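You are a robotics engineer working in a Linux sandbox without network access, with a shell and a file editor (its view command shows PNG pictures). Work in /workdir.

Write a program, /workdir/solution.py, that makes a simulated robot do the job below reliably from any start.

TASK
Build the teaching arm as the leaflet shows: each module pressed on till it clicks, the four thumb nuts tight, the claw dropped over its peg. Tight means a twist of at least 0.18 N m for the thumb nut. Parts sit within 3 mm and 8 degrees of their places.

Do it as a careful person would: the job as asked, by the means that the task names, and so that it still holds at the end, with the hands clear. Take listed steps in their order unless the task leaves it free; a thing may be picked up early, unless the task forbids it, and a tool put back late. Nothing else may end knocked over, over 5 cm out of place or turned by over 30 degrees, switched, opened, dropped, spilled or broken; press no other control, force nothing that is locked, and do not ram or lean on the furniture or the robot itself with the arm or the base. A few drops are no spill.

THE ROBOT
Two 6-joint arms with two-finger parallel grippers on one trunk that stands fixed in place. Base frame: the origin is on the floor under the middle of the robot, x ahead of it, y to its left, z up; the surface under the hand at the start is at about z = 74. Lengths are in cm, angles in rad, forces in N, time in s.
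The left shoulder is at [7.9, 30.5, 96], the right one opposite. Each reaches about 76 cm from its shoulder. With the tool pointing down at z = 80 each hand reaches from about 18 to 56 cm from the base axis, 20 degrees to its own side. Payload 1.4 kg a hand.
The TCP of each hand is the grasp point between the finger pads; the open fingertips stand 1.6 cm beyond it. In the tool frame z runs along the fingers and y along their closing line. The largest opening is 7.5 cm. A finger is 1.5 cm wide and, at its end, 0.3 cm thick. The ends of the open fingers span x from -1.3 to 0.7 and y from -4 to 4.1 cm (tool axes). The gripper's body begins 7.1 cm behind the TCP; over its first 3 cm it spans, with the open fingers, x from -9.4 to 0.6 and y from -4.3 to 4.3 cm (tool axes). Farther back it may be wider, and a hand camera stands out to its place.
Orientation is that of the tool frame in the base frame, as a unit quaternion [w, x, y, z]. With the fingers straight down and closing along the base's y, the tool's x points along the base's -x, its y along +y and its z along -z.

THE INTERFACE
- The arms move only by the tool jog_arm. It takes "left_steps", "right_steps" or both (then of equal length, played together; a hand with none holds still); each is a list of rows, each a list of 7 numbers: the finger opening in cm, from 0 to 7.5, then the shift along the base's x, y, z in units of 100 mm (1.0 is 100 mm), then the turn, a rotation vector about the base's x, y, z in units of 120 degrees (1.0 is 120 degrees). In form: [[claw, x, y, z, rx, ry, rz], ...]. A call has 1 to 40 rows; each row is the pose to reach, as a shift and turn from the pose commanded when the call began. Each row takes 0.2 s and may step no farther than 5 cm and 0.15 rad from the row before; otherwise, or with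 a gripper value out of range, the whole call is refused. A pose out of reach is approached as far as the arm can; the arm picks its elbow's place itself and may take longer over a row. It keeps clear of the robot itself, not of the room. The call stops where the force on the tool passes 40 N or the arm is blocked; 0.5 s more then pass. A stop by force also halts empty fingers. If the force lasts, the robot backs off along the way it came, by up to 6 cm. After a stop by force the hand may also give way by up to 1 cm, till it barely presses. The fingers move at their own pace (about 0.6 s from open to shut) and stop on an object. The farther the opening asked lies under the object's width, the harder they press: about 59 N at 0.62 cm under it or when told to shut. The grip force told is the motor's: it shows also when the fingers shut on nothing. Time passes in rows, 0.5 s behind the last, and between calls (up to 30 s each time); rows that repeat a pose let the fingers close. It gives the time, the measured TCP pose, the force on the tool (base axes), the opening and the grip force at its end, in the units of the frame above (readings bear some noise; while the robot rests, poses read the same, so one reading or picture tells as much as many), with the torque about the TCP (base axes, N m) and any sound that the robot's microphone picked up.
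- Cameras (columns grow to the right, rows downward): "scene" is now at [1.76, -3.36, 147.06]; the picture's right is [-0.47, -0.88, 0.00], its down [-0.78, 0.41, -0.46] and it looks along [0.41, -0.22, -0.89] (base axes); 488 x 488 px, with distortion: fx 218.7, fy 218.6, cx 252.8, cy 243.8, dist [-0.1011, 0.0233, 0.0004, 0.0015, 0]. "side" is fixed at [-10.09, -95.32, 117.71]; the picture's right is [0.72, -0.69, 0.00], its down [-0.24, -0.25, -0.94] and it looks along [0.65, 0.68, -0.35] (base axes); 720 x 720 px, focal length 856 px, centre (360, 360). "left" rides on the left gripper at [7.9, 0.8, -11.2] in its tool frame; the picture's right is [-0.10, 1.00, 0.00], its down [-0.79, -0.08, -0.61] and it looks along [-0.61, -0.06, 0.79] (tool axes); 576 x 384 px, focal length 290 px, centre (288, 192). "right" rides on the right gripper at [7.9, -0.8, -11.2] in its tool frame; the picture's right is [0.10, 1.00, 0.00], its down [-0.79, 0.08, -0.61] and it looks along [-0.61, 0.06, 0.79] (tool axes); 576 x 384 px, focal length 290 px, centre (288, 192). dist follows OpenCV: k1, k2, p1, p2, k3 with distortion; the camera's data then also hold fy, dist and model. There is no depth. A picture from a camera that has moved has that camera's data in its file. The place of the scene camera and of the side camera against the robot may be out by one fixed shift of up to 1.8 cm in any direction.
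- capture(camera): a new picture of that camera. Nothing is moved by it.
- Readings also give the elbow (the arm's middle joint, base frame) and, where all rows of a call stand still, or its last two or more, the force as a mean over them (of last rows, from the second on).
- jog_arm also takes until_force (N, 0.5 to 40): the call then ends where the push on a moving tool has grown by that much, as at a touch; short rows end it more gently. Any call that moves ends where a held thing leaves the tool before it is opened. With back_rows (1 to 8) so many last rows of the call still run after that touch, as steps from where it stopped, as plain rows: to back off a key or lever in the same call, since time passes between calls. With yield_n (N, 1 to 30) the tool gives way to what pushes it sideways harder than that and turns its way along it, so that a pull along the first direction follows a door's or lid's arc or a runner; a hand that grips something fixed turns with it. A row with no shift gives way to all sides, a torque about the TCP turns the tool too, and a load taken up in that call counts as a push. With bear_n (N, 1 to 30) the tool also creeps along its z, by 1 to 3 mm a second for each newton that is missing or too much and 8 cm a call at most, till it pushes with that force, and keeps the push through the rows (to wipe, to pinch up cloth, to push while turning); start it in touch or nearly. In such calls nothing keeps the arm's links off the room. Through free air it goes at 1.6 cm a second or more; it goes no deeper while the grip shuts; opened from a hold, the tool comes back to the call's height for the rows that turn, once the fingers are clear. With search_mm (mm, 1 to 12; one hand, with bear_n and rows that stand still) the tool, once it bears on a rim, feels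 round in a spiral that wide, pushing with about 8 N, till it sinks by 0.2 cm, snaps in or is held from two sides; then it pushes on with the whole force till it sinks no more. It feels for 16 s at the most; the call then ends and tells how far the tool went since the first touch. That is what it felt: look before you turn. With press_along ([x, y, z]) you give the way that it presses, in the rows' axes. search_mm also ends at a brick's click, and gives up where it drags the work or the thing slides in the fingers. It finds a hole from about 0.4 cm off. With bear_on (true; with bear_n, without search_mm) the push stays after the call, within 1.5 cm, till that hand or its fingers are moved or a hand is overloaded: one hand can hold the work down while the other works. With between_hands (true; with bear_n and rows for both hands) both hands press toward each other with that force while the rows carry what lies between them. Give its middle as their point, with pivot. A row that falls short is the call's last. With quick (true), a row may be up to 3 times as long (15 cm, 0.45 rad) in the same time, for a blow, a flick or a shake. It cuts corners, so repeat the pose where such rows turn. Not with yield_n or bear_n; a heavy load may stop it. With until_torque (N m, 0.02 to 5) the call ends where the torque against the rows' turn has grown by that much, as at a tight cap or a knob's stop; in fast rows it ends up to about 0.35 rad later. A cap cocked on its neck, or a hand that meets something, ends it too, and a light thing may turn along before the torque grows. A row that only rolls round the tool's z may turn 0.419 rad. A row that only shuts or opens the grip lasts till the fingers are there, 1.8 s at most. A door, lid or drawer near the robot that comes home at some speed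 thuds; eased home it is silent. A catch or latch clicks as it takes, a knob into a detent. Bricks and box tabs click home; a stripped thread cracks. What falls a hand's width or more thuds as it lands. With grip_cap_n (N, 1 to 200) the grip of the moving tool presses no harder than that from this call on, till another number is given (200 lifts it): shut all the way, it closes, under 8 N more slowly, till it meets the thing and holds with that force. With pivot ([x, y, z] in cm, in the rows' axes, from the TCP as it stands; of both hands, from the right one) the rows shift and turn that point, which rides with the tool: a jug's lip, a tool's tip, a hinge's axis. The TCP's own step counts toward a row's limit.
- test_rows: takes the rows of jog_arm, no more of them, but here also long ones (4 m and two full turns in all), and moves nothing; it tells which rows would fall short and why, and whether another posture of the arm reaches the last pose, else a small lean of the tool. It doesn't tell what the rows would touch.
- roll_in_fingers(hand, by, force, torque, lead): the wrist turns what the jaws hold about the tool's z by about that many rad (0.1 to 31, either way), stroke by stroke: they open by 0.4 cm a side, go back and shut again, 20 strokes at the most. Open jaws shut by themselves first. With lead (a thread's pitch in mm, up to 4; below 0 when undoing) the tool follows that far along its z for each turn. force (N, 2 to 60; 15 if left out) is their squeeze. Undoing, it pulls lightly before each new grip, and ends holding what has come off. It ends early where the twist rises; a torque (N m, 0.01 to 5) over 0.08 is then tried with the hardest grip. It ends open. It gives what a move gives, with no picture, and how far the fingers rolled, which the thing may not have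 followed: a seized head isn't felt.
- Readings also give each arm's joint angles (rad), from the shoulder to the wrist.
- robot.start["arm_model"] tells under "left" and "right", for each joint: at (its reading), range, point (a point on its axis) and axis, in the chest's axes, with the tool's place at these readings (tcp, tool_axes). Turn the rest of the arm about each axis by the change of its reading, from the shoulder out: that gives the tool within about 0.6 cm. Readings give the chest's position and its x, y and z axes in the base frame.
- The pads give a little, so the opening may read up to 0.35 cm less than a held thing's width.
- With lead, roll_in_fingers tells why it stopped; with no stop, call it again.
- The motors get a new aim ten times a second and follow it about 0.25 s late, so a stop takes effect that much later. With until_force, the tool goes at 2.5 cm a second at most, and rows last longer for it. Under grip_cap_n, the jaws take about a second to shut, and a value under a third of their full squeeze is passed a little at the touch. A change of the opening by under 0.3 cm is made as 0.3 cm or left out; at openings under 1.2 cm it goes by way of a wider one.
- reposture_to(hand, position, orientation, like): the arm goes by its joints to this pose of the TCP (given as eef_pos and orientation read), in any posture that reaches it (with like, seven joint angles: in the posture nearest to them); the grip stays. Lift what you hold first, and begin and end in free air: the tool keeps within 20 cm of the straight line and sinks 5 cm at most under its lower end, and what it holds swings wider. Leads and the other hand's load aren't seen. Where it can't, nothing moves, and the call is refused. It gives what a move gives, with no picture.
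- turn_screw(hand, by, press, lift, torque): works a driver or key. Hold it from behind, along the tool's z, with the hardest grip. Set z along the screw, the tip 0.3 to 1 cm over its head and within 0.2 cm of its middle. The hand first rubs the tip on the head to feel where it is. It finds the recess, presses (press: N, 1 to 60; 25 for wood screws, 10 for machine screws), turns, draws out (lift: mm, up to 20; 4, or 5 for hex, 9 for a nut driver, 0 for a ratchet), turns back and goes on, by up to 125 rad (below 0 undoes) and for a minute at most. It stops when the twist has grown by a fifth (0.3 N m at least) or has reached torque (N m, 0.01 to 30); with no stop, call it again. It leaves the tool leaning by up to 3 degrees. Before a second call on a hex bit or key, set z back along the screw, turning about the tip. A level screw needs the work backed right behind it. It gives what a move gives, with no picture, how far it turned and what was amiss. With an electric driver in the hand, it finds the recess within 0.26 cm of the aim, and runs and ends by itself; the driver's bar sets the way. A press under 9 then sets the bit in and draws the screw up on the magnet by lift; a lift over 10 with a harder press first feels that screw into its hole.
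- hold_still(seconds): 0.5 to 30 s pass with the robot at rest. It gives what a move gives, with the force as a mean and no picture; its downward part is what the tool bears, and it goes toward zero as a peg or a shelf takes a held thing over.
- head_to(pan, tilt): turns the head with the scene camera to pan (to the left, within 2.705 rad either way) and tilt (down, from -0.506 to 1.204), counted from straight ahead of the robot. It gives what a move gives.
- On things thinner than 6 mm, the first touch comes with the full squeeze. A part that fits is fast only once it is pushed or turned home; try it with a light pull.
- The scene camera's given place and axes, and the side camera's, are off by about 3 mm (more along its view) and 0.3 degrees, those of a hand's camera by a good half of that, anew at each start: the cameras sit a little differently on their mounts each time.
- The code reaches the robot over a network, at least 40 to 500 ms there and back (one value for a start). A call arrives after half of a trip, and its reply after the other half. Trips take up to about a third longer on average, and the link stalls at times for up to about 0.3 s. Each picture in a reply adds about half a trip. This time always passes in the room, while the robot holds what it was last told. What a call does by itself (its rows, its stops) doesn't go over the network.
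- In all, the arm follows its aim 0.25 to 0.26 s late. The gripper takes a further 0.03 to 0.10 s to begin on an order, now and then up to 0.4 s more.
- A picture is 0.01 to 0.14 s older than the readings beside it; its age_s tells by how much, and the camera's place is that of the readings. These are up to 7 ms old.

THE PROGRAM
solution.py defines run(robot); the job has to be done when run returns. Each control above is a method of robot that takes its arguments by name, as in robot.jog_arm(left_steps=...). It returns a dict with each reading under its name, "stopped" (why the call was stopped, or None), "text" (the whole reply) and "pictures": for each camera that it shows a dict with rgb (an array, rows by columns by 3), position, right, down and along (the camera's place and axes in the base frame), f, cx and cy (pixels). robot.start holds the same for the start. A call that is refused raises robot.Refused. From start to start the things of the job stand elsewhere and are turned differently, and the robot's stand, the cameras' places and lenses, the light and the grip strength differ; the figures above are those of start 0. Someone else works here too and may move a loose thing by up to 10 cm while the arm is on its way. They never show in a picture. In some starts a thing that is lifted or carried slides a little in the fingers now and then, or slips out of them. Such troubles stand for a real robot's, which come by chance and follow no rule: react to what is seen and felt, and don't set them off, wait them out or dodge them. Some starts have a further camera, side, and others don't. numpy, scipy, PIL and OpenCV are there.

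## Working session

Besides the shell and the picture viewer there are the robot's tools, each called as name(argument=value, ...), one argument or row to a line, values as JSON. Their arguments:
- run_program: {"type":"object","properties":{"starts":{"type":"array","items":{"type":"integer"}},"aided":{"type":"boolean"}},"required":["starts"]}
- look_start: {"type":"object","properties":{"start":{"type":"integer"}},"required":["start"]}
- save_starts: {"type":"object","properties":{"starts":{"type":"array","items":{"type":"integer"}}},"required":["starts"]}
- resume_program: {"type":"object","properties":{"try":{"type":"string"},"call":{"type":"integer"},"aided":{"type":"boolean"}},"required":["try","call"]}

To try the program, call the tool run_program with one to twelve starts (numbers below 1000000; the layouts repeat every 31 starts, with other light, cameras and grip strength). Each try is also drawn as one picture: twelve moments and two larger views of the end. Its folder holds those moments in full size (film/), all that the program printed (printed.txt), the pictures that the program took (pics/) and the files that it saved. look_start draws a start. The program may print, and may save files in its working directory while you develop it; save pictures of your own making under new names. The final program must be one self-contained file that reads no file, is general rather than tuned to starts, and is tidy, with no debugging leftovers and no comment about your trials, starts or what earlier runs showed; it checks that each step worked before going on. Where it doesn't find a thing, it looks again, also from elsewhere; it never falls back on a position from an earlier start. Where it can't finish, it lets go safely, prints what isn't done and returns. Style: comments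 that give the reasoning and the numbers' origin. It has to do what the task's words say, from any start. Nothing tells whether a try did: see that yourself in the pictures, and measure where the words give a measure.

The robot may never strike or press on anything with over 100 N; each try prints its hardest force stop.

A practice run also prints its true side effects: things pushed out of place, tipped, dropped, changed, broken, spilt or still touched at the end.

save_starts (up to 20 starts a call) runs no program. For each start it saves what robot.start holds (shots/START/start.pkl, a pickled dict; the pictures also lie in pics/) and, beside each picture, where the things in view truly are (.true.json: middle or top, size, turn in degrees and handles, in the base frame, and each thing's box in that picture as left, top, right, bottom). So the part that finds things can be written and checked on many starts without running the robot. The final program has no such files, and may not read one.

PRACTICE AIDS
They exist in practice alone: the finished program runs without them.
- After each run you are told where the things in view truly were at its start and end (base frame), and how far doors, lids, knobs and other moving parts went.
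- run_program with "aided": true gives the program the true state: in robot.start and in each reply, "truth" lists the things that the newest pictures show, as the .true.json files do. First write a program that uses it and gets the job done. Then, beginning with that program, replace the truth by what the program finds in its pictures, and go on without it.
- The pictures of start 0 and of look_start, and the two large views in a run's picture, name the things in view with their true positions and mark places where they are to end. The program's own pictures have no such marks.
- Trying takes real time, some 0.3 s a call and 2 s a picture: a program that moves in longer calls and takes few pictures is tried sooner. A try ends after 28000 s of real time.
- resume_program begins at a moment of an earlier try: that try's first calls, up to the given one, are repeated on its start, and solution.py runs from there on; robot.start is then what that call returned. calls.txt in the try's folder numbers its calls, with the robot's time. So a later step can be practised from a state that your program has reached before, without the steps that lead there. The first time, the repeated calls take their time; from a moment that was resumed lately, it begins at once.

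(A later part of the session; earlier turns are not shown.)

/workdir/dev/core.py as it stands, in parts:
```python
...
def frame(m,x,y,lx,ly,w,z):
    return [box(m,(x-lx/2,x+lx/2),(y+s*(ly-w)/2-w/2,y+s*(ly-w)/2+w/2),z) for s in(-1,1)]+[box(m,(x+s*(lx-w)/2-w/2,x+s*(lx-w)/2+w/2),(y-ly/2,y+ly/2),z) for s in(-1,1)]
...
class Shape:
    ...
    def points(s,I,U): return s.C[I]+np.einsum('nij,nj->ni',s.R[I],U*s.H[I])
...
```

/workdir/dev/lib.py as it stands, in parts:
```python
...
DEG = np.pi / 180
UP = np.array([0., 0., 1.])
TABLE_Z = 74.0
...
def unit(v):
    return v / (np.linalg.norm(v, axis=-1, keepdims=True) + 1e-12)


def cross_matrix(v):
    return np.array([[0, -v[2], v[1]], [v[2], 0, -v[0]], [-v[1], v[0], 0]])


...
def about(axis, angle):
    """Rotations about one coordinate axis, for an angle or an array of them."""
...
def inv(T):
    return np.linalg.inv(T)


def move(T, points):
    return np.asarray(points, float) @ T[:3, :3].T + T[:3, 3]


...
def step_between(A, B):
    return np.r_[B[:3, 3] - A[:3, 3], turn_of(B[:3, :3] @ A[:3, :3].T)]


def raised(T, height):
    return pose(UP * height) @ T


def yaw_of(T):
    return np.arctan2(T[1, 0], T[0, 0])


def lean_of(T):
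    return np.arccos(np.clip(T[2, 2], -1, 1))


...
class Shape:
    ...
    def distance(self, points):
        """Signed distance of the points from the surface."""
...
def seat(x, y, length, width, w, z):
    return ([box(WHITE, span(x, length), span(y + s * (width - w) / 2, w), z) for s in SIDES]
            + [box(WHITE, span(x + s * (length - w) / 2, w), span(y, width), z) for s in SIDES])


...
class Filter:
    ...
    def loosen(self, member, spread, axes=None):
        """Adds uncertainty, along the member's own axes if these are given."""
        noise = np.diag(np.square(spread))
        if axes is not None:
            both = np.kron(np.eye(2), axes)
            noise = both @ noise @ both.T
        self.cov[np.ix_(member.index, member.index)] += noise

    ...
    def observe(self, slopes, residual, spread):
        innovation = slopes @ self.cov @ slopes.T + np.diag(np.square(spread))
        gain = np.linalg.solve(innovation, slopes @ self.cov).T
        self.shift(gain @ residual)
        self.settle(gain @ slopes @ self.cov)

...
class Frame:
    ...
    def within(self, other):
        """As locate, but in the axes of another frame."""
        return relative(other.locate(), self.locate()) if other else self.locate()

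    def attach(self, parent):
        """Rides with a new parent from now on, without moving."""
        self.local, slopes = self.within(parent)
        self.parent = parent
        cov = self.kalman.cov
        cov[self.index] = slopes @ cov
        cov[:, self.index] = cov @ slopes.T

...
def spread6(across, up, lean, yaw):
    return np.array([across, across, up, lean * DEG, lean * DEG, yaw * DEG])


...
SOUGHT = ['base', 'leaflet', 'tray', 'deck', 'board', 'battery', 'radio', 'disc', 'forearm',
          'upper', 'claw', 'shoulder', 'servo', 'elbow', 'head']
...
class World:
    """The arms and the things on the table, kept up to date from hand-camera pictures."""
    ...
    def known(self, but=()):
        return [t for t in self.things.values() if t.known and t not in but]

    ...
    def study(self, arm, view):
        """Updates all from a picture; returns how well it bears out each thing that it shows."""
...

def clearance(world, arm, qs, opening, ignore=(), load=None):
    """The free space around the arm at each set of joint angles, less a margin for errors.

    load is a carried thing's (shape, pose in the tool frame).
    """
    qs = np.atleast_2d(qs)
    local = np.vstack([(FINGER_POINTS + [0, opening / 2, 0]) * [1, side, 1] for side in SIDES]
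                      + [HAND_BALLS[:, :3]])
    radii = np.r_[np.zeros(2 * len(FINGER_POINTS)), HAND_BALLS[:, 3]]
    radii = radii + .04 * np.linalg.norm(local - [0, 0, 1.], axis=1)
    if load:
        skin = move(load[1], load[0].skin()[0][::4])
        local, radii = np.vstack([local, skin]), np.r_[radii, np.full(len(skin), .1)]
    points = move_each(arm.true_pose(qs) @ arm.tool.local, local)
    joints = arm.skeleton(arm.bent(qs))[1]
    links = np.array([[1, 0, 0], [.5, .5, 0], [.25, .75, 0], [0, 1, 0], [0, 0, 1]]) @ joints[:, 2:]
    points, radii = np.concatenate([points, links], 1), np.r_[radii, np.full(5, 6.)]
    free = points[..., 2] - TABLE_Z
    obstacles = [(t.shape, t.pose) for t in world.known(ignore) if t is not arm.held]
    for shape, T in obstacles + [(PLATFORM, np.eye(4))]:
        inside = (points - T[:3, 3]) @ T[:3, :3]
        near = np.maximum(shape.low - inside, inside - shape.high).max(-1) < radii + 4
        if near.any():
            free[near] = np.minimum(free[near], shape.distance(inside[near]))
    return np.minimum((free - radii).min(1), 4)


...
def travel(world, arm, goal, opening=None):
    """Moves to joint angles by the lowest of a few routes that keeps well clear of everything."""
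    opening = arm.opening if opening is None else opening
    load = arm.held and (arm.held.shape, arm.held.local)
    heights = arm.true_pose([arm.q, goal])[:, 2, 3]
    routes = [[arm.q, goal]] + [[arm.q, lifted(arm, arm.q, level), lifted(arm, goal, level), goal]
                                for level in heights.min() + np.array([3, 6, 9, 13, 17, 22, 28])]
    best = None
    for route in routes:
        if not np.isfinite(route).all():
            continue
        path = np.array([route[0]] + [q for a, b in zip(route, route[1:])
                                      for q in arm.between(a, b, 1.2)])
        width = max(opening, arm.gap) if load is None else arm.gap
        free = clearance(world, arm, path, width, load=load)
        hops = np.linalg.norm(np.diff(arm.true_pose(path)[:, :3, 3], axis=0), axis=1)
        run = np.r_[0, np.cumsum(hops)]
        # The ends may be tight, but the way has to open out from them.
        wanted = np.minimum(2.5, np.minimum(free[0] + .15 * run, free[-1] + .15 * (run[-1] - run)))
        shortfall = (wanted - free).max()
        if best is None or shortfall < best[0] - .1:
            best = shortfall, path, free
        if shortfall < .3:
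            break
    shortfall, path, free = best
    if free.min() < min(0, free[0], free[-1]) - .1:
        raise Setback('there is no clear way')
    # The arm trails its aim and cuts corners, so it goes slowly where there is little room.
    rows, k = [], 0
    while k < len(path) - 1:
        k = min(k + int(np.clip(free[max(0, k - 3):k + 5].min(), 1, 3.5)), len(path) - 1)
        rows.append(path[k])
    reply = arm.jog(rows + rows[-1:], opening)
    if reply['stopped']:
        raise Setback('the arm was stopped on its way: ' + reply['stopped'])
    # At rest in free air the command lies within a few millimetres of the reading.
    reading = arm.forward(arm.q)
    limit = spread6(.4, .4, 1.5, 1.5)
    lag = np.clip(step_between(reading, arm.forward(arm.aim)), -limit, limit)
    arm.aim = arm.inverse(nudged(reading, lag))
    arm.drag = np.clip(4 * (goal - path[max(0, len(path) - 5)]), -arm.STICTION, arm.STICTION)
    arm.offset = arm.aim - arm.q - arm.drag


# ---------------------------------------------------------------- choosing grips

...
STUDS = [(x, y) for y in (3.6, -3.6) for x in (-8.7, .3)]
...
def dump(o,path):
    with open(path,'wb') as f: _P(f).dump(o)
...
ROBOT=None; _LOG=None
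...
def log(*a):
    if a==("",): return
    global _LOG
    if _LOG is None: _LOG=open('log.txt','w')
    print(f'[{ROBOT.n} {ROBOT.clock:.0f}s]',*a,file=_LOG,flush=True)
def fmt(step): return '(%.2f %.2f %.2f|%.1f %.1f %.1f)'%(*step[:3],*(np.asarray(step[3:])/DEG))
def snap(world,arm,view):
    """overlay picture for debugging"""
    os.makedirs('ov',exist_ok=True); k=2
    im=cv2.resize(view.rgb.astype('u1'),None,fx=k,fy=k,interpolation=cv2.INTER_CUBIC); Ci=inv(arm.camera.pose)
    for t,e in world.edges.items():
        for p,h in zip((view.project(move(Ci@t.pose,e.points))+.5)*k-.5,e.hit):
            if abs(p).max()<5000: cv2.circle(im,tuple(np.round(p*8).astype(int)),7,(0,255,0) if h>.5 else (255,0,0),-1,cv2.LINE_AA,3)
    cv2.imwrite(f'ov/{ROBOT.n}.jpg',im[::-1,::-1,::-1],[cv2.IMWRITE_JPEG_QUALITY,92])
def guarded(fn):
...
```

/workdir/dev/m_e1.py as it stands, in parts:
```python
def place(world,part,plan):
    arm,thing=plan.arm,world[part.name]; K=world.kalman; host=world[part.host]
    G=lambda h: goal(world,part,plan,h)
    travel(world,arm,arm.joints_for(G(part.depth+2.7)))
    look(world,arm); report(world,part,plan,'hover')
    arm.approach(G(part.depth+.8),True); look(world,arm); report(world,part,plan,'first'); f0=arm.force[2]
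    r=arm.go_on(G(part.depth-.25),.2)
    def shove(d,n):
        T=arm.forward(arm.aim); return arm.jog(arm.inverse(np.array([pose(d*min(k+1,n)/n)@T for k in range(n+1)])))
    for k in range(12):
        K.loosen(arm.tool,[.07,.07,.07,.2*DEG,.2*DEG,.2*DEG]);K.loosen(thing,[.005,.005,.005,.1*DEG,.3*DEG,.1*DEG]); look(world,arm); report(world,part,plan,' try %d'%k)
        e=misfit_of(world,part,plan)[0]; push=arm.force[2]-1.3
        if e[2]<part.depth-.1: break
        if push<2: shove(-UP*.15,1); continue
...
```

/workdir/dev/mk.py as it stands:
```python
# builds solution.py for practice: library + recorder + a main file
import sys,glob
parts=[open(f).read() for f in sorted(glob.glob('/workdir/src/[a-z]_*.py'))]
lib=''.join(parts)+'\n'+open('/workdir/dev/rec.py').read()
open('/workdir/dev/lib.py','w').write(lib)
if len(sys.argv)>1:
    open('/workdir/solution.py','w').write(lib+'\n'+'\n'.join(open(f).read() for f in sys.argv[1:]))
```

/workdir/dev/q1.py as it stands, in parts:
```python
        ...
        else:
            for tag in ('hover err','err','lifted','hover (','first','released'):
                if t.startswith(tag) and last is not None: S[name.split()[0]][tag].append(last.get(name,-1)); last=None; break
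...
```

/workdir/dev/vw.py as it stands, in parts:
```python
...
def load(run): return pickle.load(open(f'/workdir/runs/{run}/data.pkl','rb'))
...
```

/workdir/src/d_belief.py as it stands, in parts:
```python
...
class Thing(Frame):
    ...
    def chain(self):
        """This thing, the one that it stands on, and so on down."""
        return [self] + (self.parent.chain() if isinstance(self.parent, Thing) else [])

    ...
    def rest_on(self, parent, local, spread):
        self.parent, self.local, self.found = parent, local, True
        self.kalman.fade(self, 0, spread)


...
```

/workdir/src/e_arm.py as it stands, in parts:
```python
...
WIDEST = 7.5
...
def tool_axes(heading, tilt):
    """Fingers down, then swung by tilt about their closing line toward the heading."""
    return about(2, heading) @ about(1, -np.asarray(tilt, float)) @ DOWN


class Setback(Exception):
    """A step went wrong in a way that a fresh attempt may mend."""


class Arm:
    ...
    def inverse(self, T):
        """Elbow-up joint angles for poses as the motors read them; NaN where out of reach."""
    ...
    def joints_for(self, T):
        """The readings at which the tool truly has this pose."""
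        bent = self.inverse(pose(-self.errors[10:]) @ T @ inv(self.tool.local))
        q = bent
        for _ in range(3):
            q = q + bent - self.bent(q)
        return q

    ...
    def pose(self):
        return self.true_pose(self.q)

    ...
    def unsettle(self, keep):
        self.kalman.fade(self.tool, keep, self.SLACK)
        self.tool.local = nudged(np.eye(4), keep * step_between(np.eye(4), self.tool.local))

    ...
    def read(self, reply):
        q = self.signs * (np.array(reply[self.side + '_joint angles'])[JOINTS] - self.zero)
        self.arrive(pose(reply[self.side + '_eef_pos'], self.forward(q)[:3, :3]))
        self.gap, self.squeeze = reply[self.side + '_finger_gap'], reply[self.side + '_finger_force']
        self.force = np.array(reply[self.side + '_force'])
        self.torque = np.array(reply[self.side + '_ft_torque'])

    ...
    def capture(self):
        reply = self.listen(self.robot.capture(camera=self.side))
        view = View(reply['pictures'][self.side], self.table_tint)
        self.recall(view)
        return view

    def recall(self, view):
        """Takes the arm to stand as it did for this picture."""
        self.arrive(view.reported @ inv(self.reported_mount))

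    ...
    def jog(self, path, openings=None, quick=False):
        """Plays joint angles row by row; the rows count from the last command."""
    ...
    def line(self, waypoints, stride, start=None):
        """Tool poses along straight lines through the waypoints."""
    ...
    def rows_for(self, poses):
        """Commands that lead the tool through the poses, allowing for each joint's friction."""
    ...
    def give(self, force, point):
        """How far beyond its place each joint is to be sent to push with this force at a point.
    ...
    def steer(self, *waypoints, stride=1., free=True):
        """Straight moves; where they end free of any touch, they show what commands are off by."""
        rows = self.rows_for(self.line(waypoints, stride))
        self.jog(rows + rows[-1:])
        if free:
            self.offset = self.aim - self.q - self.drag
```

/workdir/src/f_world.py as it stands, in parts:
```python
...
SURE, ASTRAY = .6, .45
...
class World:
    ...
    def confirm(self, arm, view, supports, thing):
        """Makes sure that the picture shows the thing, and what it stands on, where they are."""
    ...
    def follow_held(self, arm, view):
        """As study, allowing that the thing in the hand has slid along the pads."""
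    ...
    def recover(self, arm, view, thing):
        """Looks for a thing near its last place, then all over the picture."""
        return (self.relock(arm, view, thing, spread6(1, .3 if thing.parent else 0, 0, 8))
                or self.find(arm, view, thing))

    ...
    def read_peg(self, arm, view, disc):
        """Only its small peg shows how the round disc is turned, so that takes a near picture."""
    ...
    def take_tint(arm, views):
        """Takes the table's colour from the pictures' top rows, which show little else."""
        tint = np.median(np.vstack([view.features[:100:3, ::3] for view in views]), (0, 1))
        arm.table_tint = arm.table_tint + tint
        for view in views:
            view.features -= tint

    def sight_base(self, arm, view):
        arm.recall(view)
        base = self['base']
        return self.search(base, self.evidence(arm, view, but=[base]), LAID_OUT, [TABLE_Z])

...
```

```bash
cd /workdir; python - <<'E'
s=open('src/g_plan.py').read()
def sub(a,b):
    global s
    assert s.count(a)==1,a; s=s.replace(a,b)
sub("""def clearance(world, arm, qs, opening, ignore=(), load=None):
    \"\"\"The free space around the arm at each set of joint angles, less a margin for errors.

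    load is a carried thing's (shape, pose in the tool frame).
    \"\"\"
""","""def clearance(world, arm, qs, opening, ignore=(), floor=TABLE_Z):
    \"\"\"The free space around the arm and its load at each set of joint angles, less a margin.\"\"\"
""")
sub("""    if load:
        skin = move(load[1], load[0].skin()[0][::4])
""","""    if arm.held:
        skin = move(arm.held.local, arm.held.shape.skin()[0][::4])
""")
sub("    free = points[..., 2] - TABLE_Z\n","    free = points[..., 2] - floor\n")
sub("    load = arm.held and (arm.held.shape, arm.held.local)\n","    width = arm.gap if arm.held else max(opening, arm.gap)\n    if not np.isfinite(goal).all():\n        raise Setback('the arm cannot reach that far')\n")
sub("""        width = max(opening, arm.gap) if load is None else arm.gap
        free = clearance(world, arm, path, width, load=load)
""","""        # Loose parts may have been moved unseen, so the way also stays above the tallest.
        free = clearance(world, arm, path, width, floor=TABLE_Z + 4.5)
""")
sub("""    reply = arm.jog(rows + rows[-1:], opening)
    if reply['stopped']:
        raise Setback('the arm was stopped on its way: ' + reply['stopped'])
""","""    arm.jog(rows + rows[-1:], opening)
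""")
s=s[:s.index("# ---------------------------------------------------------------- choosing grips")]
s+='''def vantage(world, arm, spot, height=23., swing=0.):
    """Joint angles that show the hand camera a spot, a little short of where the fingers hide it.

    The tool is that high above the table and heads away from the shoulder, turned by swing.
    """
    way = (spot - arm.foot)[:2]
    for rise, tilt in itertools.product((0, 6), (0, 10, 20, 30, -10, -20, 40)):
        R = tool_axes(np.arctan2(way[1], way[0]) + swing, tilt * DEG)
        eye, sight = R @ arm.camera.local[:3, 3], R @ about(1, -28 * DEG) @ UP
        length = (TABLE_Z + height + rise + eye[2] - spot[2]) / -sight[2]
        q = arm.joints_for(pose(spot - length * sight - eye, R))
        if arm.room(q) > .1 and clearance(world, arm, q, WIDEST)[0] > 2:
            return q
    return None


# ---------------------------------------------------------------- choosing grips

PAD = np.array([-.4, 0, .9])        # the middle of a fingertip's pad, in the tool frame
FIRST_TURN = -50 * DEG              # what a nut is turned by before it is let go

# The closing direction in degrees (None: any), the place and width between the pads, the least
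# height of the fingertips and the best height of the pads, all in the part's frame.
Hold = collections.namedtuple('Hold', 'closing x y width floor best')
# Who takes a part how, how it is turned on arrival, and how far the fingers open at each end.
Plan = collections.namedtuple('Plan', 'cost arm grip spin opening release')


class Part:
    """How a part goes on: onto what, where, how deep it slides in, and how it can be held."""

    def __init__(self, name, host, place, depth, clicks, holds):
        self.name, self.host, self.seat, self.depth = name, host, pose(place), depth
        self.kind, self.clicks = name.rstrip(' 1234'), clicks
        self.holds = [Hold(*hold) for hold in holds]


# In the leaflet's order. A depth is the height of the wall, peg or stud that the part goes over.
PARTS = [
    Part('board', 'base', (6.79, 3.02, 1.4), .5, True,
         [(0, 0, 0, 5.6, .65, 0), (90, 0, 0, 4., .65, 0)]),
    Part('battery', 'base', (6.79, -3.79, 1.4), .5, False,
         [(0, 0, 0, 5.6, .7, 0), (90, 0, 0, 3., .7, 0)]),
    Part('servo', 'base', (-4.21, 0, 1.4), .5, True,
         [(0, 0, 0, 4., .9, 2.2), (90, 0, 0, 2., .9, 2.2)]),
    Part('radio', 'board', (1.39, 0, 1.7), .64, True,
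         [(0, 0, 0, 1.4, .3, 0), (90, 0, 0, 2.4, .3, 0)]),
    *[Part(f'spacer {n + 1}', 'base', (x, y, 1.4), 5., False, [(None, 0, 0, 1.4, 1., 2.6)])
      for n, (x, y) in enumerate(STUDS)],
    Part('deck', 'base', (-4.2, 0, 5.2), 1.2, False,
         [(90, 0, 0, 5.2, -.6, .3)]
         + [(0, x, y, 2.2, -.6, .3) for x in (-4.5, 4.5) for y in (-3.8, 3.8)]),
    *[Part(f'nut {n + 1}', 'base', (x, y, 5.8), .58, False, [(None, 0, 0, 2.5, .25, 0)])
      for n, (x, y) in enumerate(STUDS)],
    Part('disc', 'servo', (0, 0, 4.42), .82, True, [(None, 0, 0, 5.2, .2, 0)]),
    Part('shoulder', 'disc', (0, 0, 1.3), .88, True,
         [(0, 0, 0, 4.2, .5, 1.8), (90, 0, 0, 2.85, .5, 2.1)]),
    Part('upper', 'shoulder', (0, 0, 3.4), .88, True,
         [(0, 0, 0, 3., .3, 1.), (90, 0, 0, 3., .5, 2.5)]),
    Part('elbow', 'upper', (0, 0, 5.8), .88, True,
         [(0, 0, 0, 3.2, .4, 1.5), (90, 0, 0, 2.45, .4, 1.7)]),
    Part('forearm', 'elbow', (0, 0, 2.7), .88, True,
         [(90, .3, 0, 2.4, .25, 0), (0, 0, 0, 1.36, 1.8, 0)]),
    Part('head', 'forearm', (0, 0, 1.75), .88, True,
         [(90, 0, 0, 2.6, .3, 1.3), (0, .24, 0, 2.7, .4, 1.6)]),
    Part('claw', 'forearm', (7.5, 0, .45), .88, False,
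         [(90, -.2, 0, 3.35, .3, 0), (0, 0, 0, 3., 1.3, 0)]),
]


class Grip:
    """One way to hold a part: the tool's pose in the part's frame, and the hold that it uses."""

    def __init__(self, hold, heading, tilt):
        self.hold, self.heading, self.tilt = hold, heading, tilt
        R = tool_axes(heading, tilt)
        tips = (np.array([[-.9, 0, 1.65], [.4, 0, 1.65]]) - PAD) @ R[2]
        self.centre = np.array([hold.x, hold.y, max(hold.best, hold.floor - tips.min())])
        self.pose = pose(self.centre - R @ PAD, R)

    def standoff(self, shape):
        """How far the tool has to draw back for its fingertips to be 2 cm clear of the part."""
        distances = np.arange(4.5, 12, .5)
        tips = move(self.pose, np.outer(1.65 - distances, UP))
        return distances[np.argmax(shape.distance(tips) > 2)]


def back(T, distance):
    """A tool's pose drawn back along its fingers."""
    return T @ pose(-UP * distance)


def grips_of(part):
    return [Grip(hold, heading * DEG, tilt * DEG) for hold in part.holds
            for heading in (range(0, 360, 15) if hold.closing is None
                            else (hold.closing + 90, hold.closing + 270))
            for tilt in range(-20, 56, 5)]


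def strain(arm, poses, rise):
    """How awkward it is to go straight up by rise from these tool poses; inf if impossible."""
    qs = np.array([arm.joints_for(raised(poses, height)) for height in (-.5, rise)])
    room = arm.room(qs).min(0)
    cost = (np.maximum(.3 - room, 0) * 6) ** 2 + .3 * np.nan_to_num(qs[0, ..., 4:] ** 2).sum(-1)
    return np.where(room > .05, cost, np.inf)


def awkwardness(part, grips, fitting):
    """What speaks against each grip as such.

    The more the tool is tilted, the flatter the camera sees the joint and the more a push slides.
    """
    tilts = np.array([grip.tilt for grip in grips])
    second_best = np.array([grip.hold.width != part.holds[0].width for grip in grips])
    return (2.5 * (tilts - 10 * DEG) ** 2 + .4 * second_best) * (1 if fitting else .3)


def hand_room(world, arm, thing, poses, grip, rise, spares):
    """The widest of these extra openings with which the hand has room, and how much it has."""
    poses = [*poses, *(back(poses[-1], d) for d in (1.5, 3, 5)),
             *(raised(poses[0], h) for h in (rise / 2, rise))]
    qs = arm.joints_for(np.array(poses))
    if not np.isfinite(qs).all():
        return None, -1
    for spare in spares:
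        opening = min(grip.hold.width + spare, WIDEST)
        free = clearance(world, arm, qs, opening, ignore=[thing]).min()
        if free > .05:
            break
    return opening, free


def plan_move(world, part, source, target, fitting, whim):
    """The easiest arm and grip for taking a part from one pose to another: a Plan, or None.

    whim(n) gives random costs, so that a fresh attempt does not repeat a grip that failed.
    """
    thing, grips = world[part.name], grips_of(part)
    poses = np.array([grip.pose for grip in grips])
    rise = part.depth + 2 if fitting else 2.5
    ends = pose(yaw=np.array([0, FIRST_TURN] if fitting and part.kind == 'nut' else [0.]))
    # A part that is round all over may arrive turned any way.
    spins = pose(yaw=np.arange(0, 360, 15 if part.kind in ('nut', 'spacer') else 360) * DEG)
    options = []
    for arm in world.arms:
        cost = strain(arm, source @ poses, 3.5) + awkwardness(part, grips, fitting) + whim(len(grips))
        able = np.flatnonzero(np.isfinite(cost))
        for spin in spins if len(able) else []:
            there = strain(arm, (target @ spin @ ends)[:, None] @ poses[able], rise).mean(0)
            options += [(c, arm, grips[k], spin) for c, k in zip(cost[able] + there, able)
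                        if np.isfinite(c)]
    best, checked = None, {}
    for cost, arm, grip, spin in sorted(options, key=lambda option: option[0])[:400]:
        if best and cost > best.cost:
            break
        if (arm, grip) not in checked:
            checked[arm, grip] = hand_room(world, arm, thing, [source @ grip.pose], grip, 3.5,
                                           (2.4, 1.6, 1.1))
        opening, free = checked[arm, grip]
        if free < 0:
            continue
        release, free_there = hand_room(world, arm, thing, target @ spin @ ends @ grip.pose, grip,
                                        rise, (1.4, .9))
        cost += .6 * (2.4 + grip.hold.width - opening) + 3 * max(0, .2 - min(free, free_there))
        if free_there > 0 and (not best or cost < best.cost):
            best = Plan(cost, arm, grip, spin, opening, release)
    return best


def free_spots(world, thing):
    """Level poses of a thing on bare table, before and beside the base."""
    y = world['base'].pose[1, 3]
    places = np.array([(x, y + dy, TABLE_Z) for x in range(33, 58, 4) for dy in range(-32, 33, 4)])
    free = np.min([t.shape.distance(move(inv(t.pose), places + UP))
                   for t in world.known(but=[thing])], 0)
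    places = places[free > thing.shape.radius + 2]
    centred = pose(-thing.shape.middle * [1, 1, 0])
    return pose(places[:, None], yaw=np.arange(-180, 1, 30) * DEG).reshape(-1, 4, 4) @ centred


def plan_stopover(world, part, source, target, whim):
    """A spot on the table by way of which a part reaches its seat with ease.

    The hand takes a new grip there, or the other hand takes over. Returns the cost of the second
    move, the spot and the plan of the first move, or None.
    """
    grips = grips_of(part)
    poses = np.array([grip.pose for grip in grips])
    spots = free_spots(world, world[part.name])
    legs = np.full((2, len(spots)), np.inf)
    for arm in world.arms:
        for leg, end, rise, fitting in ((legs[0], source, 3.5, False),
                                        (legs[1], target, part.depth + 2, True)):
            cost = strain(arm, end @ poses, rise) + awkwardness(part, grips, fitting)
            best = [k for k in np.argsort(cost)[:14] if np.isfinite(cost[k])]
            if best and len(spots):
                through = strain(arm, spots[:, None] @ poses[best], 3.5) + cost[best]
                np.minimum(leg, through.min(1), out=leg)
    total = .5 * legs[0] + legs[1] + whim(len(spots))
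    found = []
    for k in np.argsort(total)[:60:3]:
        first = np.isfinite(total[k]) and plan_move(world, part, source, spots[k], False, whim)
        second = first and plan_move(world, part, spots[k], target, True, whim)
        if second:
            found.append((second.cost + .2 * first.cost, spots[k], first))
        if len(found) == 3:
            break
    return min(found, key=lambda option: option[0], default=None)


def stroke_poses(tilt, headings):
    """The tool's poses around a nut at the origin, its fingertips kept well above the deck."""
    return pose(yaw=headings) @ Grip(Hold(None, 0, 0, 2.5, .35, 0), 0, tilt).pose


def plan_strokes(world, nut, place, opening, last_arm):
    """The arm and the tool poses, in clockwise order, that run a nut down soonest.

    Upright, the hand reaches only the near studs; tilted, it swings about the nut's axis.
    """
    best = np.inf, None, None
    for arm, tilt in itertools.product(world.arms, np.arange(5, 56, 5) * DEG):
        way = place - arm.foot
        poses = stroke_poses(tilt, np.arctan2(way[1], way[0]) + np.arange(100, -101, -5) * DEG)
        qs = arm.joints_for(pose(place) @ poses)
        able = arm.room(qs) > .08
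        if able.sum() > 6:
            able[able] = clearance(world, arm, qs[able], opening, ignore=[nut]) > 0
        longest = max((list(run) for ok, run in itertools.groupby(range(len(able)), able.item) if ok),
                      key=len, default=[])
        sweep = 5 * len(longest) - 5
        if sweep >= 30:
            # Seven turns; a stroke loses some 20 degrees to lag and 1.4 s to the fingers.
            seconds = 2500 / (sweep - 20) * (sweep / 50 + 1.4) + 12 * (arm is not last_arm)
            if seconds + 25 * tilt < best[0]:
                best = seconds + 25 * tilt, arm, poses[longest]
    if best[1] is None:
        raise Setback('no hand has room to turn it')
    return best[1:]
'''
open('src/g_plan.py','w').write(s)
E
cat > src/h_job.py <<'E'


# ---------------------------------------------------------------- setting a part on

class Hunt:
    """Where a socket may truly take its peg, given where it was seen to stand on the rim."""

    STEP = .02
    GRID = np.stack(np.meshgrid(*[np.arange(-15, 16) * STEP] * 2), -1)
    PLAY = .06          # the clearance of the kit's joints, and about the scatter of a move

    def __init__(self, cov):
        self.odds = np.exp(-.5 * (self.GRID @ np.linalg.inv(cov) * self.GRID).sum(-1))

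    def missed(self, at):
        self.odds *= 1 - .75 * np.exp(-(abs(self.GRID - at).max(-1) / self.PLAY) ** 4)

    def best(self):
        chance = cv2.GaussianBlur(self.odds, (0, 0), self.PLAY / self.STEP)
        return self.GRID.reshape(-1, 2)[chance.argmax()]


def watch(world, arm, touched=False):
    """A picture with a part in the hand. A touch bends the arm in ways that it doesn't read."""
    thing, kalman = arm.held, world.kalman
    kalman.loosen(thing, [.01, .005, .01, .1 * DEG, .25 * DEG, .1 * DEG])
    if touched:
        kalman.loosen(arm.tool, spread6(.08, .08, .25, .25))
        kalman.loosen(world['base'], spread6(.03, 0, 0, .2))
    view = arm.capture()
    supports = world.follow_held(arm, view)
    if thing.support < .35:
        raise Setback('it does not show in the hand')
    return view, supports


def let_go(arm, rest, opening, distance):
    """Eases off to the pose rest, opens, and draws back along the fingers."""
    arm.held = None
    rows = arm.rows_for([rest] * 3 + arm.line([back(rest, distance)], 1.1, start=rest))
    arm.jog(rows + rows[-1:], [arm.opening] * 2 + [opening] * (len(rows) - 1))
    arm.unsettle(0)


class Fitting:
    """Sets the part that a hand holds onto its seat."""

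    # Blur makes the held part look a little larger, and so nearer to the camera, than it is.
    NEARER = .04

    def __init__(self, world, part, plan):
        self.world, self.part, self.plan, self.arm = world, part, plan, plan.arm
        self.thing, self.host = world[part.name], world[part.host]
        self.seat = part.seat @ plan.spin
        self.aside = np.zeros(2)
        self.rest = None

    def in_hand(self):
        ray = unit(self.thing.local[:3, 3] - self.arm.camera.local[:3, 3])
        return pose(self.NEARER * ray) @ self.thing.local

    def goal(self, height, aside=None, twist=0.):
        """The tool's pose that has the part this high over its seat."""
        aside = self.aside if aside is None else aside
        return (self.host.pose @ pose((*aside, height)) @ self.seat @ pose(yaw=twist)
                @ inv(self.in_hand()))

    def see(self, touched=False):
        """The part's shift from its seat, from a new picture."""
        view, supports = watch(self.world, self.arm, touched)
        if not touched:
            self.world.confirm(self.arm, view, supports, self.world['base'])
        T = inv(self.host.pose) @ self.arm.tool.pose @ self.in_hand()
        log('  see', sys._getframe(1).f_code.co_name, 'T' if touched else 'F', fmt(step_between(self.seat, T)), 'F', self.arm.force, 'aim', self.aside, 'ray', unit(move(inv(self.host.pose), self.thing.pose[:3, 3]) - move(inv(self.host.pose), self.arm.camera.pose[:3, 3])))   #DEV
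        return T[:3, 3] - self.seat[:3, 3]

    def bear(self, force):
        return self.arm.give(-UP * force, self.thing.pose[:3, 3])

    def enter(self):
        """Gets the socket over its peg: aims by eye, lowers, and tries again after a miss.

        The joints have no chamfer and little more play than a move of the arm scatters.
        """
        arm, depth = self.arm, self.part.depth
        self.see()
        hunt = None
        for _ in range(12):
            # Coming from above leaves the joints' friction as it will be on the way down.
            over = [self.goal(depth + 1.2)] if hunt else []
            for _ in range(3):
                arm.steer(*over, self.goal(depth + .7), stride=.6)
                over, shift = [], self.see()
                if np.linalg.norm(shift[:2] - self.aside) < .35 and shift[2] > depth + .2:
                    break
            if not hunt:
                slopes = self.thing.within(self.host)[1][:2]
                hunt = Hunt(2 * slopes @ self.world.kalman.cov @ slopes.T + .04 ** 2 * np.eye(2))
            arm.steer(self.goal(depth + .45), self.goal(depth - .45), stride=.2, free=False)
            for may_slide in (self.plan.grip.hold.width > 1.38, False):
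                shift = self.see(touched=True)
                if self.is_in(shift):
                    return
                if shift[2] < depth + .15:
                    hunt.missed(shift[:2])
                self.aside = hunt.best()
                if not may_slide or shift[2] > depth + .35:
                    break
                self.slide(shift[:2])
        raise Setback('it does not go onto its seat')

    def is_in(self, shift):
        if self.part.kind == 'nut':
            return np.linalg.norm(shift[:2]) < .12 and shift[2] < .7 and self.catch_thread()
        inside = shift[2] < self.part.depth - .18 and np.linalg.norm(shift[:2]) < .35
        if inside:
            self.aside = .7 * shift[:2]
        return inside

    def slide(self, start):
        """Drags the part from the rim across the socket's place and back, bearing on it lightly.

        The soft arm winds up by about half a centimetre before the part follows.
        """
        way = self.aside - start
        far = np.linalg.norm(way) + .55
        spots = [start + unit(way) * s for s in np.r_[np.arange(.1, far, .11), far, far]]
        poses = [self.goal(self.part.depth - .1, spot) for spot in spots + [self.aside]]
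        self.arm.jog([q + self.bear(3.5) for q in self.arm.rows_for(poses)])

    def catch_thread(self):
        """Gives the nut its first turn, and tries with a light pull whether it has taken."""
        arm = self.arm
        twists = np.linspace(0, FIRST_TURN, 8)[1:]
        rows = arm.rows_for([self.goal(self.part.depth - .1, twist=twist) for twist in twists])
        rows = [q + self.bear(4) for q in rows]
        self.rest = self.goal(self.part.depth - .08, twist=FIRST_TURN)
        rows += [arm.rows_for([raised(self.rest, .15)])[0] - self.bear(3.5)] * 2
        arm.jog(rows)
        return self.see(touched=True)[2] < self.part.depth + .1

    def push(self):
        """Pushes the part home: till it clicks, or as hard as its kind needs."""
        arm, part = self.arm, self.part
        # The stiffest click takes 24 N, and the arm stops by itself at 40 N.
        enough = {'spacer': 0, 'claw': 0, 'deck': 8, 'battery': 20}.get(part.kind, 29)
        for _ in range(4):
            self.rest = self.goal(0)
            rows = arm.rows_for(arm.line([self.rest], .45))
            seated, rows = rows[-1], [q + self.bear(2.5) for q in rows]
            force, goal = 2.5, min(enough, 20) + 2
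            while goal < 56:
                rows += [seated + self.bear(f) for f in np.arange(goal, force, -6)[::-1]]
                arm.jog(rows + rows[-1:])
                log('  push', goal, arm.force, arm.clicks, fmt(step_between(self.rest, arm.tool.pose)))   #DEV
                if arm.clicks or arm.force[2] > enough - 1 or enough < 10:
                    break
                rows, force, goal = [], goal, goal + np.clip(enough + 2 - arm.force[2], 3, 8)
            if arm.clicks:
                return
            if enough > 10:
                arm.jog([seated + self.bear(4)] * 2)
            shift = self.see(touched=True)
            if shift[2] < .13 and not part.clicks:
                return
            if shift[2] < .13 and self.holds_fast():
                return
            if shift[2] > part.depth - .1:
                break
            self.wiggle(shift[2])
        raise Setback('it does not go home')

    def holds_fast(self):
        self.arm.jog([self.arm.rows_for([self.goal(.15)])[0] - self.bear(2.5)] * 3)
        return self.see(touched=True)[2] < .15

    def wiggle(self, height):
        """Frees a part that sticks on its way down."""
        angles = np.arange(1, 17) * np.pi / 4
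        poses = [self.goal(height - .1, .3 * np.array([np.cos(a), np.sin(a)]), DEG * np.sin(a / 2))
                 for a in angles] + [self.goal(height - .1, np.zeros(2))]
        self.arm.jog([q + self.bear(5) for q in self.arm.rows_for(poses)])
        self.aside = np.zeros(2)

    def run(self):
        arm, thing, part = self.arm, self.thing, self.part
        arm.clicks = 0
        self.enter()
        height = part.depth - .08 if part.kind == 'nut' else 0
        if part.kind != 'nut':
            self.push()
        thing.rest_on(self.host, raised(self.seat, height), spread6(.07, .1, .7, 1.5))
        self.world.kalman.loosen(self.world['base'], spread6(.1, 0, 0, .6))
        let_go(arm, self.rest, self.plan.release, self.plan.grip.standoff(thing.shape) - 1)
        support = self.world.study(arm, arm.capture()).get(thing, SURE)
        log('  released', fmt(step_between(self.seat, thing.local)), round(float(support), 2), 'clicks', arm.clicks)   #DEV
        # A click is proof enough; else the picture must not speak against it.
        if not arm.clicks and support < .3:
            thing.found = False
            raise Setback('it does not show on its seat')


# ---------------------------------------------------------------- running a nut down

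class Tightening:
    """Turns a nut that has caught its thread, stroke by stroke, till it is tight.

    The pads slip on the nut at about 0.012 N m for each newton of squeeze. That limits the twist
    to less than what would turn the whole base on the table (about 0.6 N m).
    """

    WIDTH, OPEN = 2.45, 3.7
    # A free nut reads up to 0.13 N m from the joints' friction; tight is 0.18 more than that.
    FREE, TIGHT = .17, .33

    def __init__(self, world, part, arm, poses, squeeze):
        self.world, self.part, self.arm, self.poses = world, part, arm, poses
        self.nut, self.squeeze = world[part.name], squeeze
        self.index = len(poses) // 2

    def opening_for(self, force):
        """The squeeze is full at 0.62 cm under the width."""
        return self.WIDTH - .62 * force / self.squeeze

    def height(self):
        return self.nut.local[2, 3] - self.part.seat[2, 3]

    def at(self, index):
        place = move(self.world['base'].pose, raised(self.part.seat, max(self.height(), 0))[:3, 3])
        return pose(place) @ self.poses[index]

    def swing(self, start, end, stride):
        """Poses from one of the stroke's headings (5 degrees apart) to another."""
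        count = int(np.ceil(abs(end - start) / stride))
        return [self.at(k) for k in np.linspace(start, end, count + 1)[1:].round().astype(int)]

    def see(self):
        world, arm = self.world, self.arm
        world.kalman.loosen(self.nut, spread6(.01, .08, .2, 0))
        world.kalman.loosen(world['base'], spread6(.05, 0, 0, .3))
        view = arm.capture()
        world.confirm(arm, view, world.study(arm, view), self.nut)
        log('  nut', fmt(step_between(self.part.seat, self.nut.local)), 'tq', arm.torque, 'grip', arm.squeeze, arm.gap, 'F', arm.force, 'off', fmt(step_between(self.at(self.index), arm.tool.pose)))   #DEV
        if self.nut.parent is not world['base'] or lean_of(self.nut.pose) > .2:
            raise Setback('it has come off its stud')

    def stroke(self, first, last, force, stride, count=1):
        """Opens, swings back, grips and turns; it ends still gripping, so the twist can be read."""
        poses, openings = [], []
        for _ in range(count):
            swing_back = self.swing(self.index, first, stride)
            turning = self.swing(first, last, stride)
            poses += [self.at(self.index), *swing_back, self.at(first), *turning, self.at(last)]
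            openings += [self.OPEN] * (1 + len(swing_back))
            openings += [self.opening_for(force)] * (2 + len(turning))
            self.index = last
        self.arm.jog(self.arm.rows_for(poses), openings, quick=True)

    def prove(self, force):
        """Turns on in small steps with a firmer grip; returns the greatest twist that it meets."""
        first = min(len(self.poses) // 2 + 1, len(self.poses) - 1) - 4
        self.stroke(first, first + 2, force, 3)
        twists = [self.arm.torque[2]]
        while max(twists) < self.TIGHT and self.index < min(first + 9, len(self.poses) - 1):
            if len(twists) >= 3 and max(twists) < self.FREE:
                break
            self.index += 1
            self.arm.jog(self.arm.rows_for([self.at(self.index)]))
            twists.append(self.arm.torque[2])
        log('  prove', force, np.array(twists), self.arm.squeeze)   #DEV
        return max(twists)

    def run(self):
        arm, last = self.arm, len(self.poses) - 1
        self.see()
        arm.steer(back(self.at(self.index), 3.5), self.at(self.index))
        self.see()
        force = 40
        for count in range(45):
            # The first stroke is slow: it shows how true the arm swings.
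            self.stroke(0, last, 27, 3.7 if count else 1.7, 2 if count and last < 26 else 1)
            self.see()
            # The pictures give the height to about a turn of the 0.8 mm thread.
            if self.height() < .13 and (arm.torque[2] > self.FREE or count % 2) or (
                    self.height() < .3 and arm.torque[2] > .22):
                twist = self.prove(force)
                if twist >= self.TIGHT:
                    break
                force += 8 * (twist > .22)
        else:
            raise Setback('it does not get tight')
        # Opening before anything else, as the least turn back would slacken it.
        arm.jog([arm.aim], self.OPEN)
        let_go(arm, self.at(self.index), self.OPEN, 3.5)
        self.see()


# ---------------------------------------------------------------- the job

class Job:
    def __init__(self, robot):
        self.robot, self.world = robot, World(robot)
        self.chance, self.failures = np.random.default_rng(0), 0
        self.squeeze, self.last_arm = {}, None
        self.done = []

    def whim(self, count):
        return self.chance.uniform(0, .5 * min(self.failures, 3), count)

    # ---- getting about

    def park(self, arm):
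        side = np.sign(arm.foot[1])
        T = pose((30, 42 * side, 99), tool_axes(20 * DEG * side, 5 * DEG))
        if np.linalg.norm(step_between(T, arm.tool.pose)[:3]) > 11:
            travel(self.world, arm, arm.inverse(T))

    def bring(self, arm, q, opening=None):
        for other in self.world.arms:
            if other is not arm:
                self.park(other)
        travel(self.world, arm, q, opening)
        self.last_arm = arm

    def view_of(self, arm, spot, **how):
        """A picture of a spot, or None if the arm can't get one."""
        q = vantage(self.world, arm, np.array(spot, float), **how)
        if q is None:
            return None
        self.bring(arm, q, WIDEST)
        return arm.capture()

    # ---- finding

    def survey(self):
        """Finds the base, then photographs the table to both sides of it."""
        world = self.world
        right, left = world.arms
        for y in (-12, -35, 5, -55):
            view = self.view_of(right, (50, y, TABLE_Z))
            world.take_tint(right, [view])
            merit, T = world.sight_base(right, view)
            if merit > .25:
                break
        else:
            raise Setback('the base is not to be seen')
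        shots = [(right, view)]
        for arm, offsets in ((right, ((14, -8), (16, -32), (-6, -14), (-6, -34))),
                             (left, ((0, 0), (14, 16), (16, 36), (-6, 14), (-6, 36)))):
            for offset in offsets:
                view = self.view_of(arm, (*(T[:2, 3] + offset), TABLE_Z))
                shots += [(arm, view)] if view else []
        world.survey(shots)
        for name in SOUGHT:
            if not world[name].known:
                try:
                    self.seek(world[name])
                except Setback as setback:
                    print(f'{setback}; it will be sought again later')

    def seek(self, thing):
        """Looks for a lost thing: around its last place from several sides, then everywhere."""
        world = self.world
        thing = next(t for t in thing.chain()[::-1] if not t.found)
        base, last = world['base'].pose[:3, 3], thing.pose[:3, 3]
        views = []
        if last.any():
            views = [(last, 17, 0), ((*last[:2], TABLE_Z), 23, .6), ((*last[:2], TABLE_Z), 23, -.6)]
        spots = [base + (dx, dy, 0) for dx in (-14, 2, 18) for dy in (-42, -21, 0, 21, 42)]
        spots.sort(key=lambda spot: np.linalg.norm(spot - last))
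        views += [(spot, 20, swing) for swing in (0, .6) for spot in spots]
        log('SEEK', thing.name, last)   #DEV
        for spot, height, swing in views:
            arm = min(world.arms, key=lambda arm: np.linalg.norm(arm.foot - spot))
            view = self.view_of(arm, spot, height=height, swing=swing)
            if view:
                world.study(arm, view)
                if world.recover(arm, view, thing):
                    return
        raise Setback(f'the {thing.name} is not to be seen')

    # ---- handling

    def pick(self, part, plan):
        world, arm, grip = self.world, plan.arm, plan.grip
        thing, planned = world[part.name], world[part.name].pose
        standoff = grip.standoff(thing.shape)
        self.bring(arm, arm.joints_for(back(planned @ grip.pose, standoff)), plan.opening)
        for far in (True, False):
            view = arm.capture()
            world.confirm(arm, view, world.study(arm, view), thing)
            if far and part.kind == 'disc' and thing.parent is None:
                world.read_peg(arm, view, thing)
            moved = step_between(planned, thing.pose)
            log('  approach', fmt(step_between(arm.tool.pose, thing.pose @ grip.pose)), 'moved', fmt(moved))   #DEV
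            if np.linalg.norm(moved[:3]) > 2 or np.linalg.norm(moved[3:]) > 12 * DEG:
                raise Setback('it lies elsewhere than thought', blame=False)
            if far:
                arm.steer(*(back(thing.pose @ grip.pose, d) for d in (standoff - .8, 2.2)), stride=1.2)
        rows = arm.rows_for(arm.line([back(thing.pose @ grip.pose, d) for d in (1.5, 0)], .8))
        arm.jog(rows + rows[-1:] * 3, [plan.opening] * (len(rows) + 1) + [0, 0])
        log('  gripped', arm.gap, arm.squeeze, arm.force, fmt(step_between(arm.tool.pose, thing.pose @ grip.pose)))   #DEV
        if abs(arm.gap + .08 - grip.hold.width) > .35:
            self.world.kalman.loosen(thing, spread6(.5, .1, 2, 8))
            let_go(arm, arm.tool.pose, plan.opening, standoff)
            raise Setback(f'the fingers met something {arm.gap:.1f} cm wide')
        self.squeeze[arm] = arm.squeeze
        host = thing.parent
        if world['stand'].parent is thing:
            world['stand'].attach(None)
        thing.attach(arm.tool)
        arm.held, thing.support, self.grip = thing, 0, grip
        self.square_up(arm, thing, grip)
        rise = 3.5
        if host is world[part.host]:
            rise = max(2, (host.pose @ part.seat)[2, 3] + part.depth + 2 - thing.pose[2, 3])
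        arm.steer(raised(arm.tool.pose, rise), stride=1.2)
        world.kalman.loosen(thing, [.04, .01, .04, .1 * DEG, .4 * DEG, .1 * DEG])
        before = thing.local   #DEV
        watch(world, arm)
        log('  lifted', fmt(step_between(before, thing.local)), round(float(thing.support), 2), arm.gap)   #DEV

    def square_up(self, arm, thing, grip):
        """Feeds in that shutting the fingers has centred the part and laid it flat to the pads."""
        kalman, flat_sided = self.world.kalman, grip.hold.closing is not None
        yaw = 6 if flat_sided else 2 if thing.kind == 'disc' else 0
        kalman.loosen(thing, [.05, .4, .03, 2 * DEG, .7 * DEG, yaw * DEG],
                      thing.local[:3, :3] @ about(2, grip.heading))
        T, slopes = thing.within(arm.tool)
        lever = T[:3, :3] @ grip.centre
        rows = [(slopes[:3] - cross_matrix(lever) @ slopes[3:])[1]]
        residuals, spread = [-(T[:3, 3] + lever)[1]], [.04]
        for axis in [UP] + flat_sided * [about(2, grip.heading)[:, 0]]:
            along = T[:3, :3] @ axis
            rows.append(-(cross_matrix(along) @ slopes[3:])[1])
            residuals.append(-along[1])
            spread.append(.4 * DEG)
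        kalman.observe(np.array(rows), np.array(residuals), spread)

    def put_down(self, arm, spot, opening):
        """Sets the held part on the table, feeling for it."""
        world, thing = self.world, arm.held
        self.bring(arm, arm.joints_for(raised(spot, 2.5) @ inv(thing.local)))
        watch(world, arm)
        arm.steer(raised(spot, .7) @ inv(thing.local), stride=.7)
        unloaded = arm.force[2]
        for height in (-.1, -.4, -.7, -1.):
            arm.steer(raised(spot, height) @ inv(thing.local), stride=.3, free=False)
            log('  down', height, arm.force, unloaded)   #DEV
            if arm.force[2] > unloaded + 3:
                break
        thing.rest_on(None, pose((*thing.pose[:2, 3], spot[2, 3]), spot[:3, :3]),
                      spread6(.3, .03, .2, 3))
        let_go(arm, arm.tool.pose, opening, self.grip.standoff(thing.shape))
        view = arm.capture()
        world.confirm(arm, view, world.study(arm, view), thing)

    def free_hands(self):
        """After a setback: sets down what a hand still holds, and draws the hands back."""
        world = self.world
        for arm in world.arms:
            thing = arm.held
            if thing:
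                arm.jog([arm.aim] * 2)
            if thing and arm.gap < self.grip.hold.width - .6:
                # It has slipped out, and lies somewhere below.
                thing.rest_on(None, pose((*thing.pose[:2, 3], TABLE_Z), yaw=yaw_of(thing.pose)),
                              spread6(1, .05, .5, 6))
                arm.held, thing.found = None, False
            elif thing:
                arm.steer(raised(arm.tool.pose, 2.), free=False)
                spots = free_spots(world, thing)
                cost = strain(arm, spots @ inv(thing.local), 3.5)
                for k in np.argsort(cost)[:40]:
                    opening, free = hand_room(world, arm, thing, [raised(spots[k], .4) @ inv(thing.local)],
                                              self.grip, 2.5, (1.4,))
                    if free > 0:
                        self.put_down(arm, spots[k], opening)
                        break
            elif clearance(world, arm, arm.q, arm.gap)[0] < .5:
                let_go(arm, arm.tool.pose, max(arm.opening, min(arm.gap + 1.2, WIDEST)), 4)

    # ---- one part after another

    def is_on(self, part):
        thing = self.world[part.name]
        if not thing.known or thing.parent is not self.world[part.host]:
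            return False
        shift = thing.local[:3, 3] - part.seat[:3, 3]
        return np.linalg.norm(shift[:2]) < .3 and shift[2] < (.75 if part.kind == 'nut' else .28)

    def set_on(self, part):
        """Takes a part to its seat, by way of the table where that gives a much better grip."""
        world, thing = self.world, self.world[part.name]
        if lean_of(thing.pose) > .5:
            raise Setback('it has toppled over')
        for _ in range(2):
            target = world[part.host].pose @ part.seat
            plan = plan_move(world, part, thing.pose, target, True, self.whim)
            cost = plan.cost if plan else np.inf
            stopover = cost > 1.6 and plan_stopover(world, part, thing.pose, target, self.whim)
            if not stopover or stopover[0] + 1.2 > cost:
                break
            _, spot, plan = stopover
            log('===== stopover', part.name, plan.arm.side, round(plan.grip.heading / DEG), round(plan.grip.tilt / DEG), 'cost %.1f -> %.1f' % (cost, stopover[0]), spot[:2, 3])   #DEV
            self.pick(part, plan)
            self.put_down(plan.arm, spot @ plan.spin, plan.release)
            plan = None
        if not plan:
            raise Setback('no hand can take it to its seat')
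        log('=====', part.name, plan.arm.side, round(plan.grip.heading / DEG), round(plan.grip.tilt / DEG), 'cost %.1f' % plan.cost, plan.opening, plan.release)   #DEV
        self.pick(part, plan)
        fitting = Fitting(world, part, plan)
        self.bring(plan.arm, plan.arm.joints_for(fitting.goal(part.depth + 2)))
        fitting.run()

    def tighten(self, part):
        world, nut = self.world, self.world[part.name]
        arm, poses = plan_strokes(world, nut, (world['base'].pose @ part.seat)[:3, 3],
                                  Tightening.OPEN, self.last_arm)
        log('===== strokes', part.name, arm.side, 'tilt', round(180 - lean_of(poses[0]) / DEG), 'sweep', 5 * len(poses) - 5)   #DEV
        tightening = Tightening(world, part, arm, poses, self.squeeze.get(arm, 55.))
        self.bring(arm, arm.joints_for(back(tightening.at(tightening.index), 4.5)), Tightening.OPEN)
        tightening.run()

    def fit(self, part):
        """Gets one part on, starting afresh after each setback. Returns whether it is on."""
        thing, self.failures = self.world[part.name], 0
        for attempt in range(14):
            try:
                if attempt:
                    self.free_hands()
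                for needed in (self.world['base'], thing):
                    while not needed.known:
                        self.seek(needed)
                if not self.is_on(part):
                    self.set_on(part)
                if self.is_on(part):
                    if part.kind == 'nut':
                        self.tighten(part)
                    return True
            except (Setback, self.robot.Refused) as setback:
                print(f'{part.name}: {setback}')
                log('SETBACK', part.name, setback, '|', ' '.join(f'{f.name}:{f.lineno}' for f in traceback.extract_tb(setback.__traceback__)))   #DEV
                self.failures += getattr(setback, 'blame', True)
                if self.failures > 4:
                    break
        return False

    def run(self):
        try:
            if not self.world['base'].known:   #DEV
                pass   #DEV
            self.survey()
            self.build()
        except (Setback, self.robot.Refused) as setback:
            print(setback)
        self.finish()

    def build(self):
        for part in PARTS[len(self.done):]:
            dump(self, f'j{ROBOT.n}_{part.name[:3] + part.name[-1]}.pkl')   #DEV
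            if not self.fit(part):
                break
            self.done.append(part)

    def finish(self):
        """Lets go of everything, takes the hands clear and says what is not done."""
        for step in (self.free_hands, *(lambda arm=arm: self.park(arm) for arm in self.world.arms)):
            try:
                step()
            except (Setback, self.robot.Refused) as setback:
                print(setback)
        missing = [part.name for part in PARTS if part not in self.done]
        print('Not done: ' + ', '.join(missing) if missing else 'The teaching arm is built.')
        log('END', missing)   #DEV
E
python - <<'E'
s=open('/workdir/src/e_arm.py').read()
s=s.replace('''    """A step went wrong in a way that a fresh attempt may mend."""
''','''    """A step went wrong in a way that a fresh attempt may mend; blame: by the way it was tried."""

    def __init__(self, reason, blame=True):
        super().__init__(reason)
        self.blame = blame
''')
open('/workdir/src/e_arm.py','w').write(s)
s=open('/workdir/src/h_job.py').read()
s=s.replace("            if not self.world['base'].known:   #DEV\n                pass   #DEV\n","")
open('/workdir/src/h_job.py','w').write(s)
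s=open('/workdir/dev/rec.py').read()
s=s.replace("def snap(world,arm,view):\n","def snap(world,arm,view,supports):\n    if ROBOT is None: return\n    log('look',' '.join(f'{t.name}:{x:.2f}' for t,x in supports.items()))\n")
s=s.replace("    global _LOG\n","    global _LOG\n    if ROBOT is None: return\n")
s=s.replace("f'ov/{ROBOT.n}.jpg'","f'ov/{getattr(view,\"n\",ROBOT.n)}.jpg'").replace("[cv2.IMWRITE_JPEG_QUALITY,92]","[cv2.IMWRITE_JPEG_QUALITY,85]")
open('/workdir/dev/rec.py','w').write(s)
s=open('/workdir/src/e_arm.py').read()
s=s.replace("        self.recall(view)\n        return view","        view.n = getattr(self.robot, 'n', 0)   #DEV\n        self.recall(view)\n        return view")
open('/workdir/src/e_arm.py','w').write(s)
E
cat > dev/m_full.py <<'E'
@guarded
def run(robot):
    Job(robot).run()
E
cd dev; python mk.py m_full.py; python -c "import lib"; python -m pyflakes lib.py 2>&1 | head; df -h /workdir | tail -1; du -sh /workdir/runs/014_start14
```

```text
python3.13: No module named pyflakes
/dev/vda        252G  3.3G   78G   5% /
138M	/workdir/runs/014_start14
```

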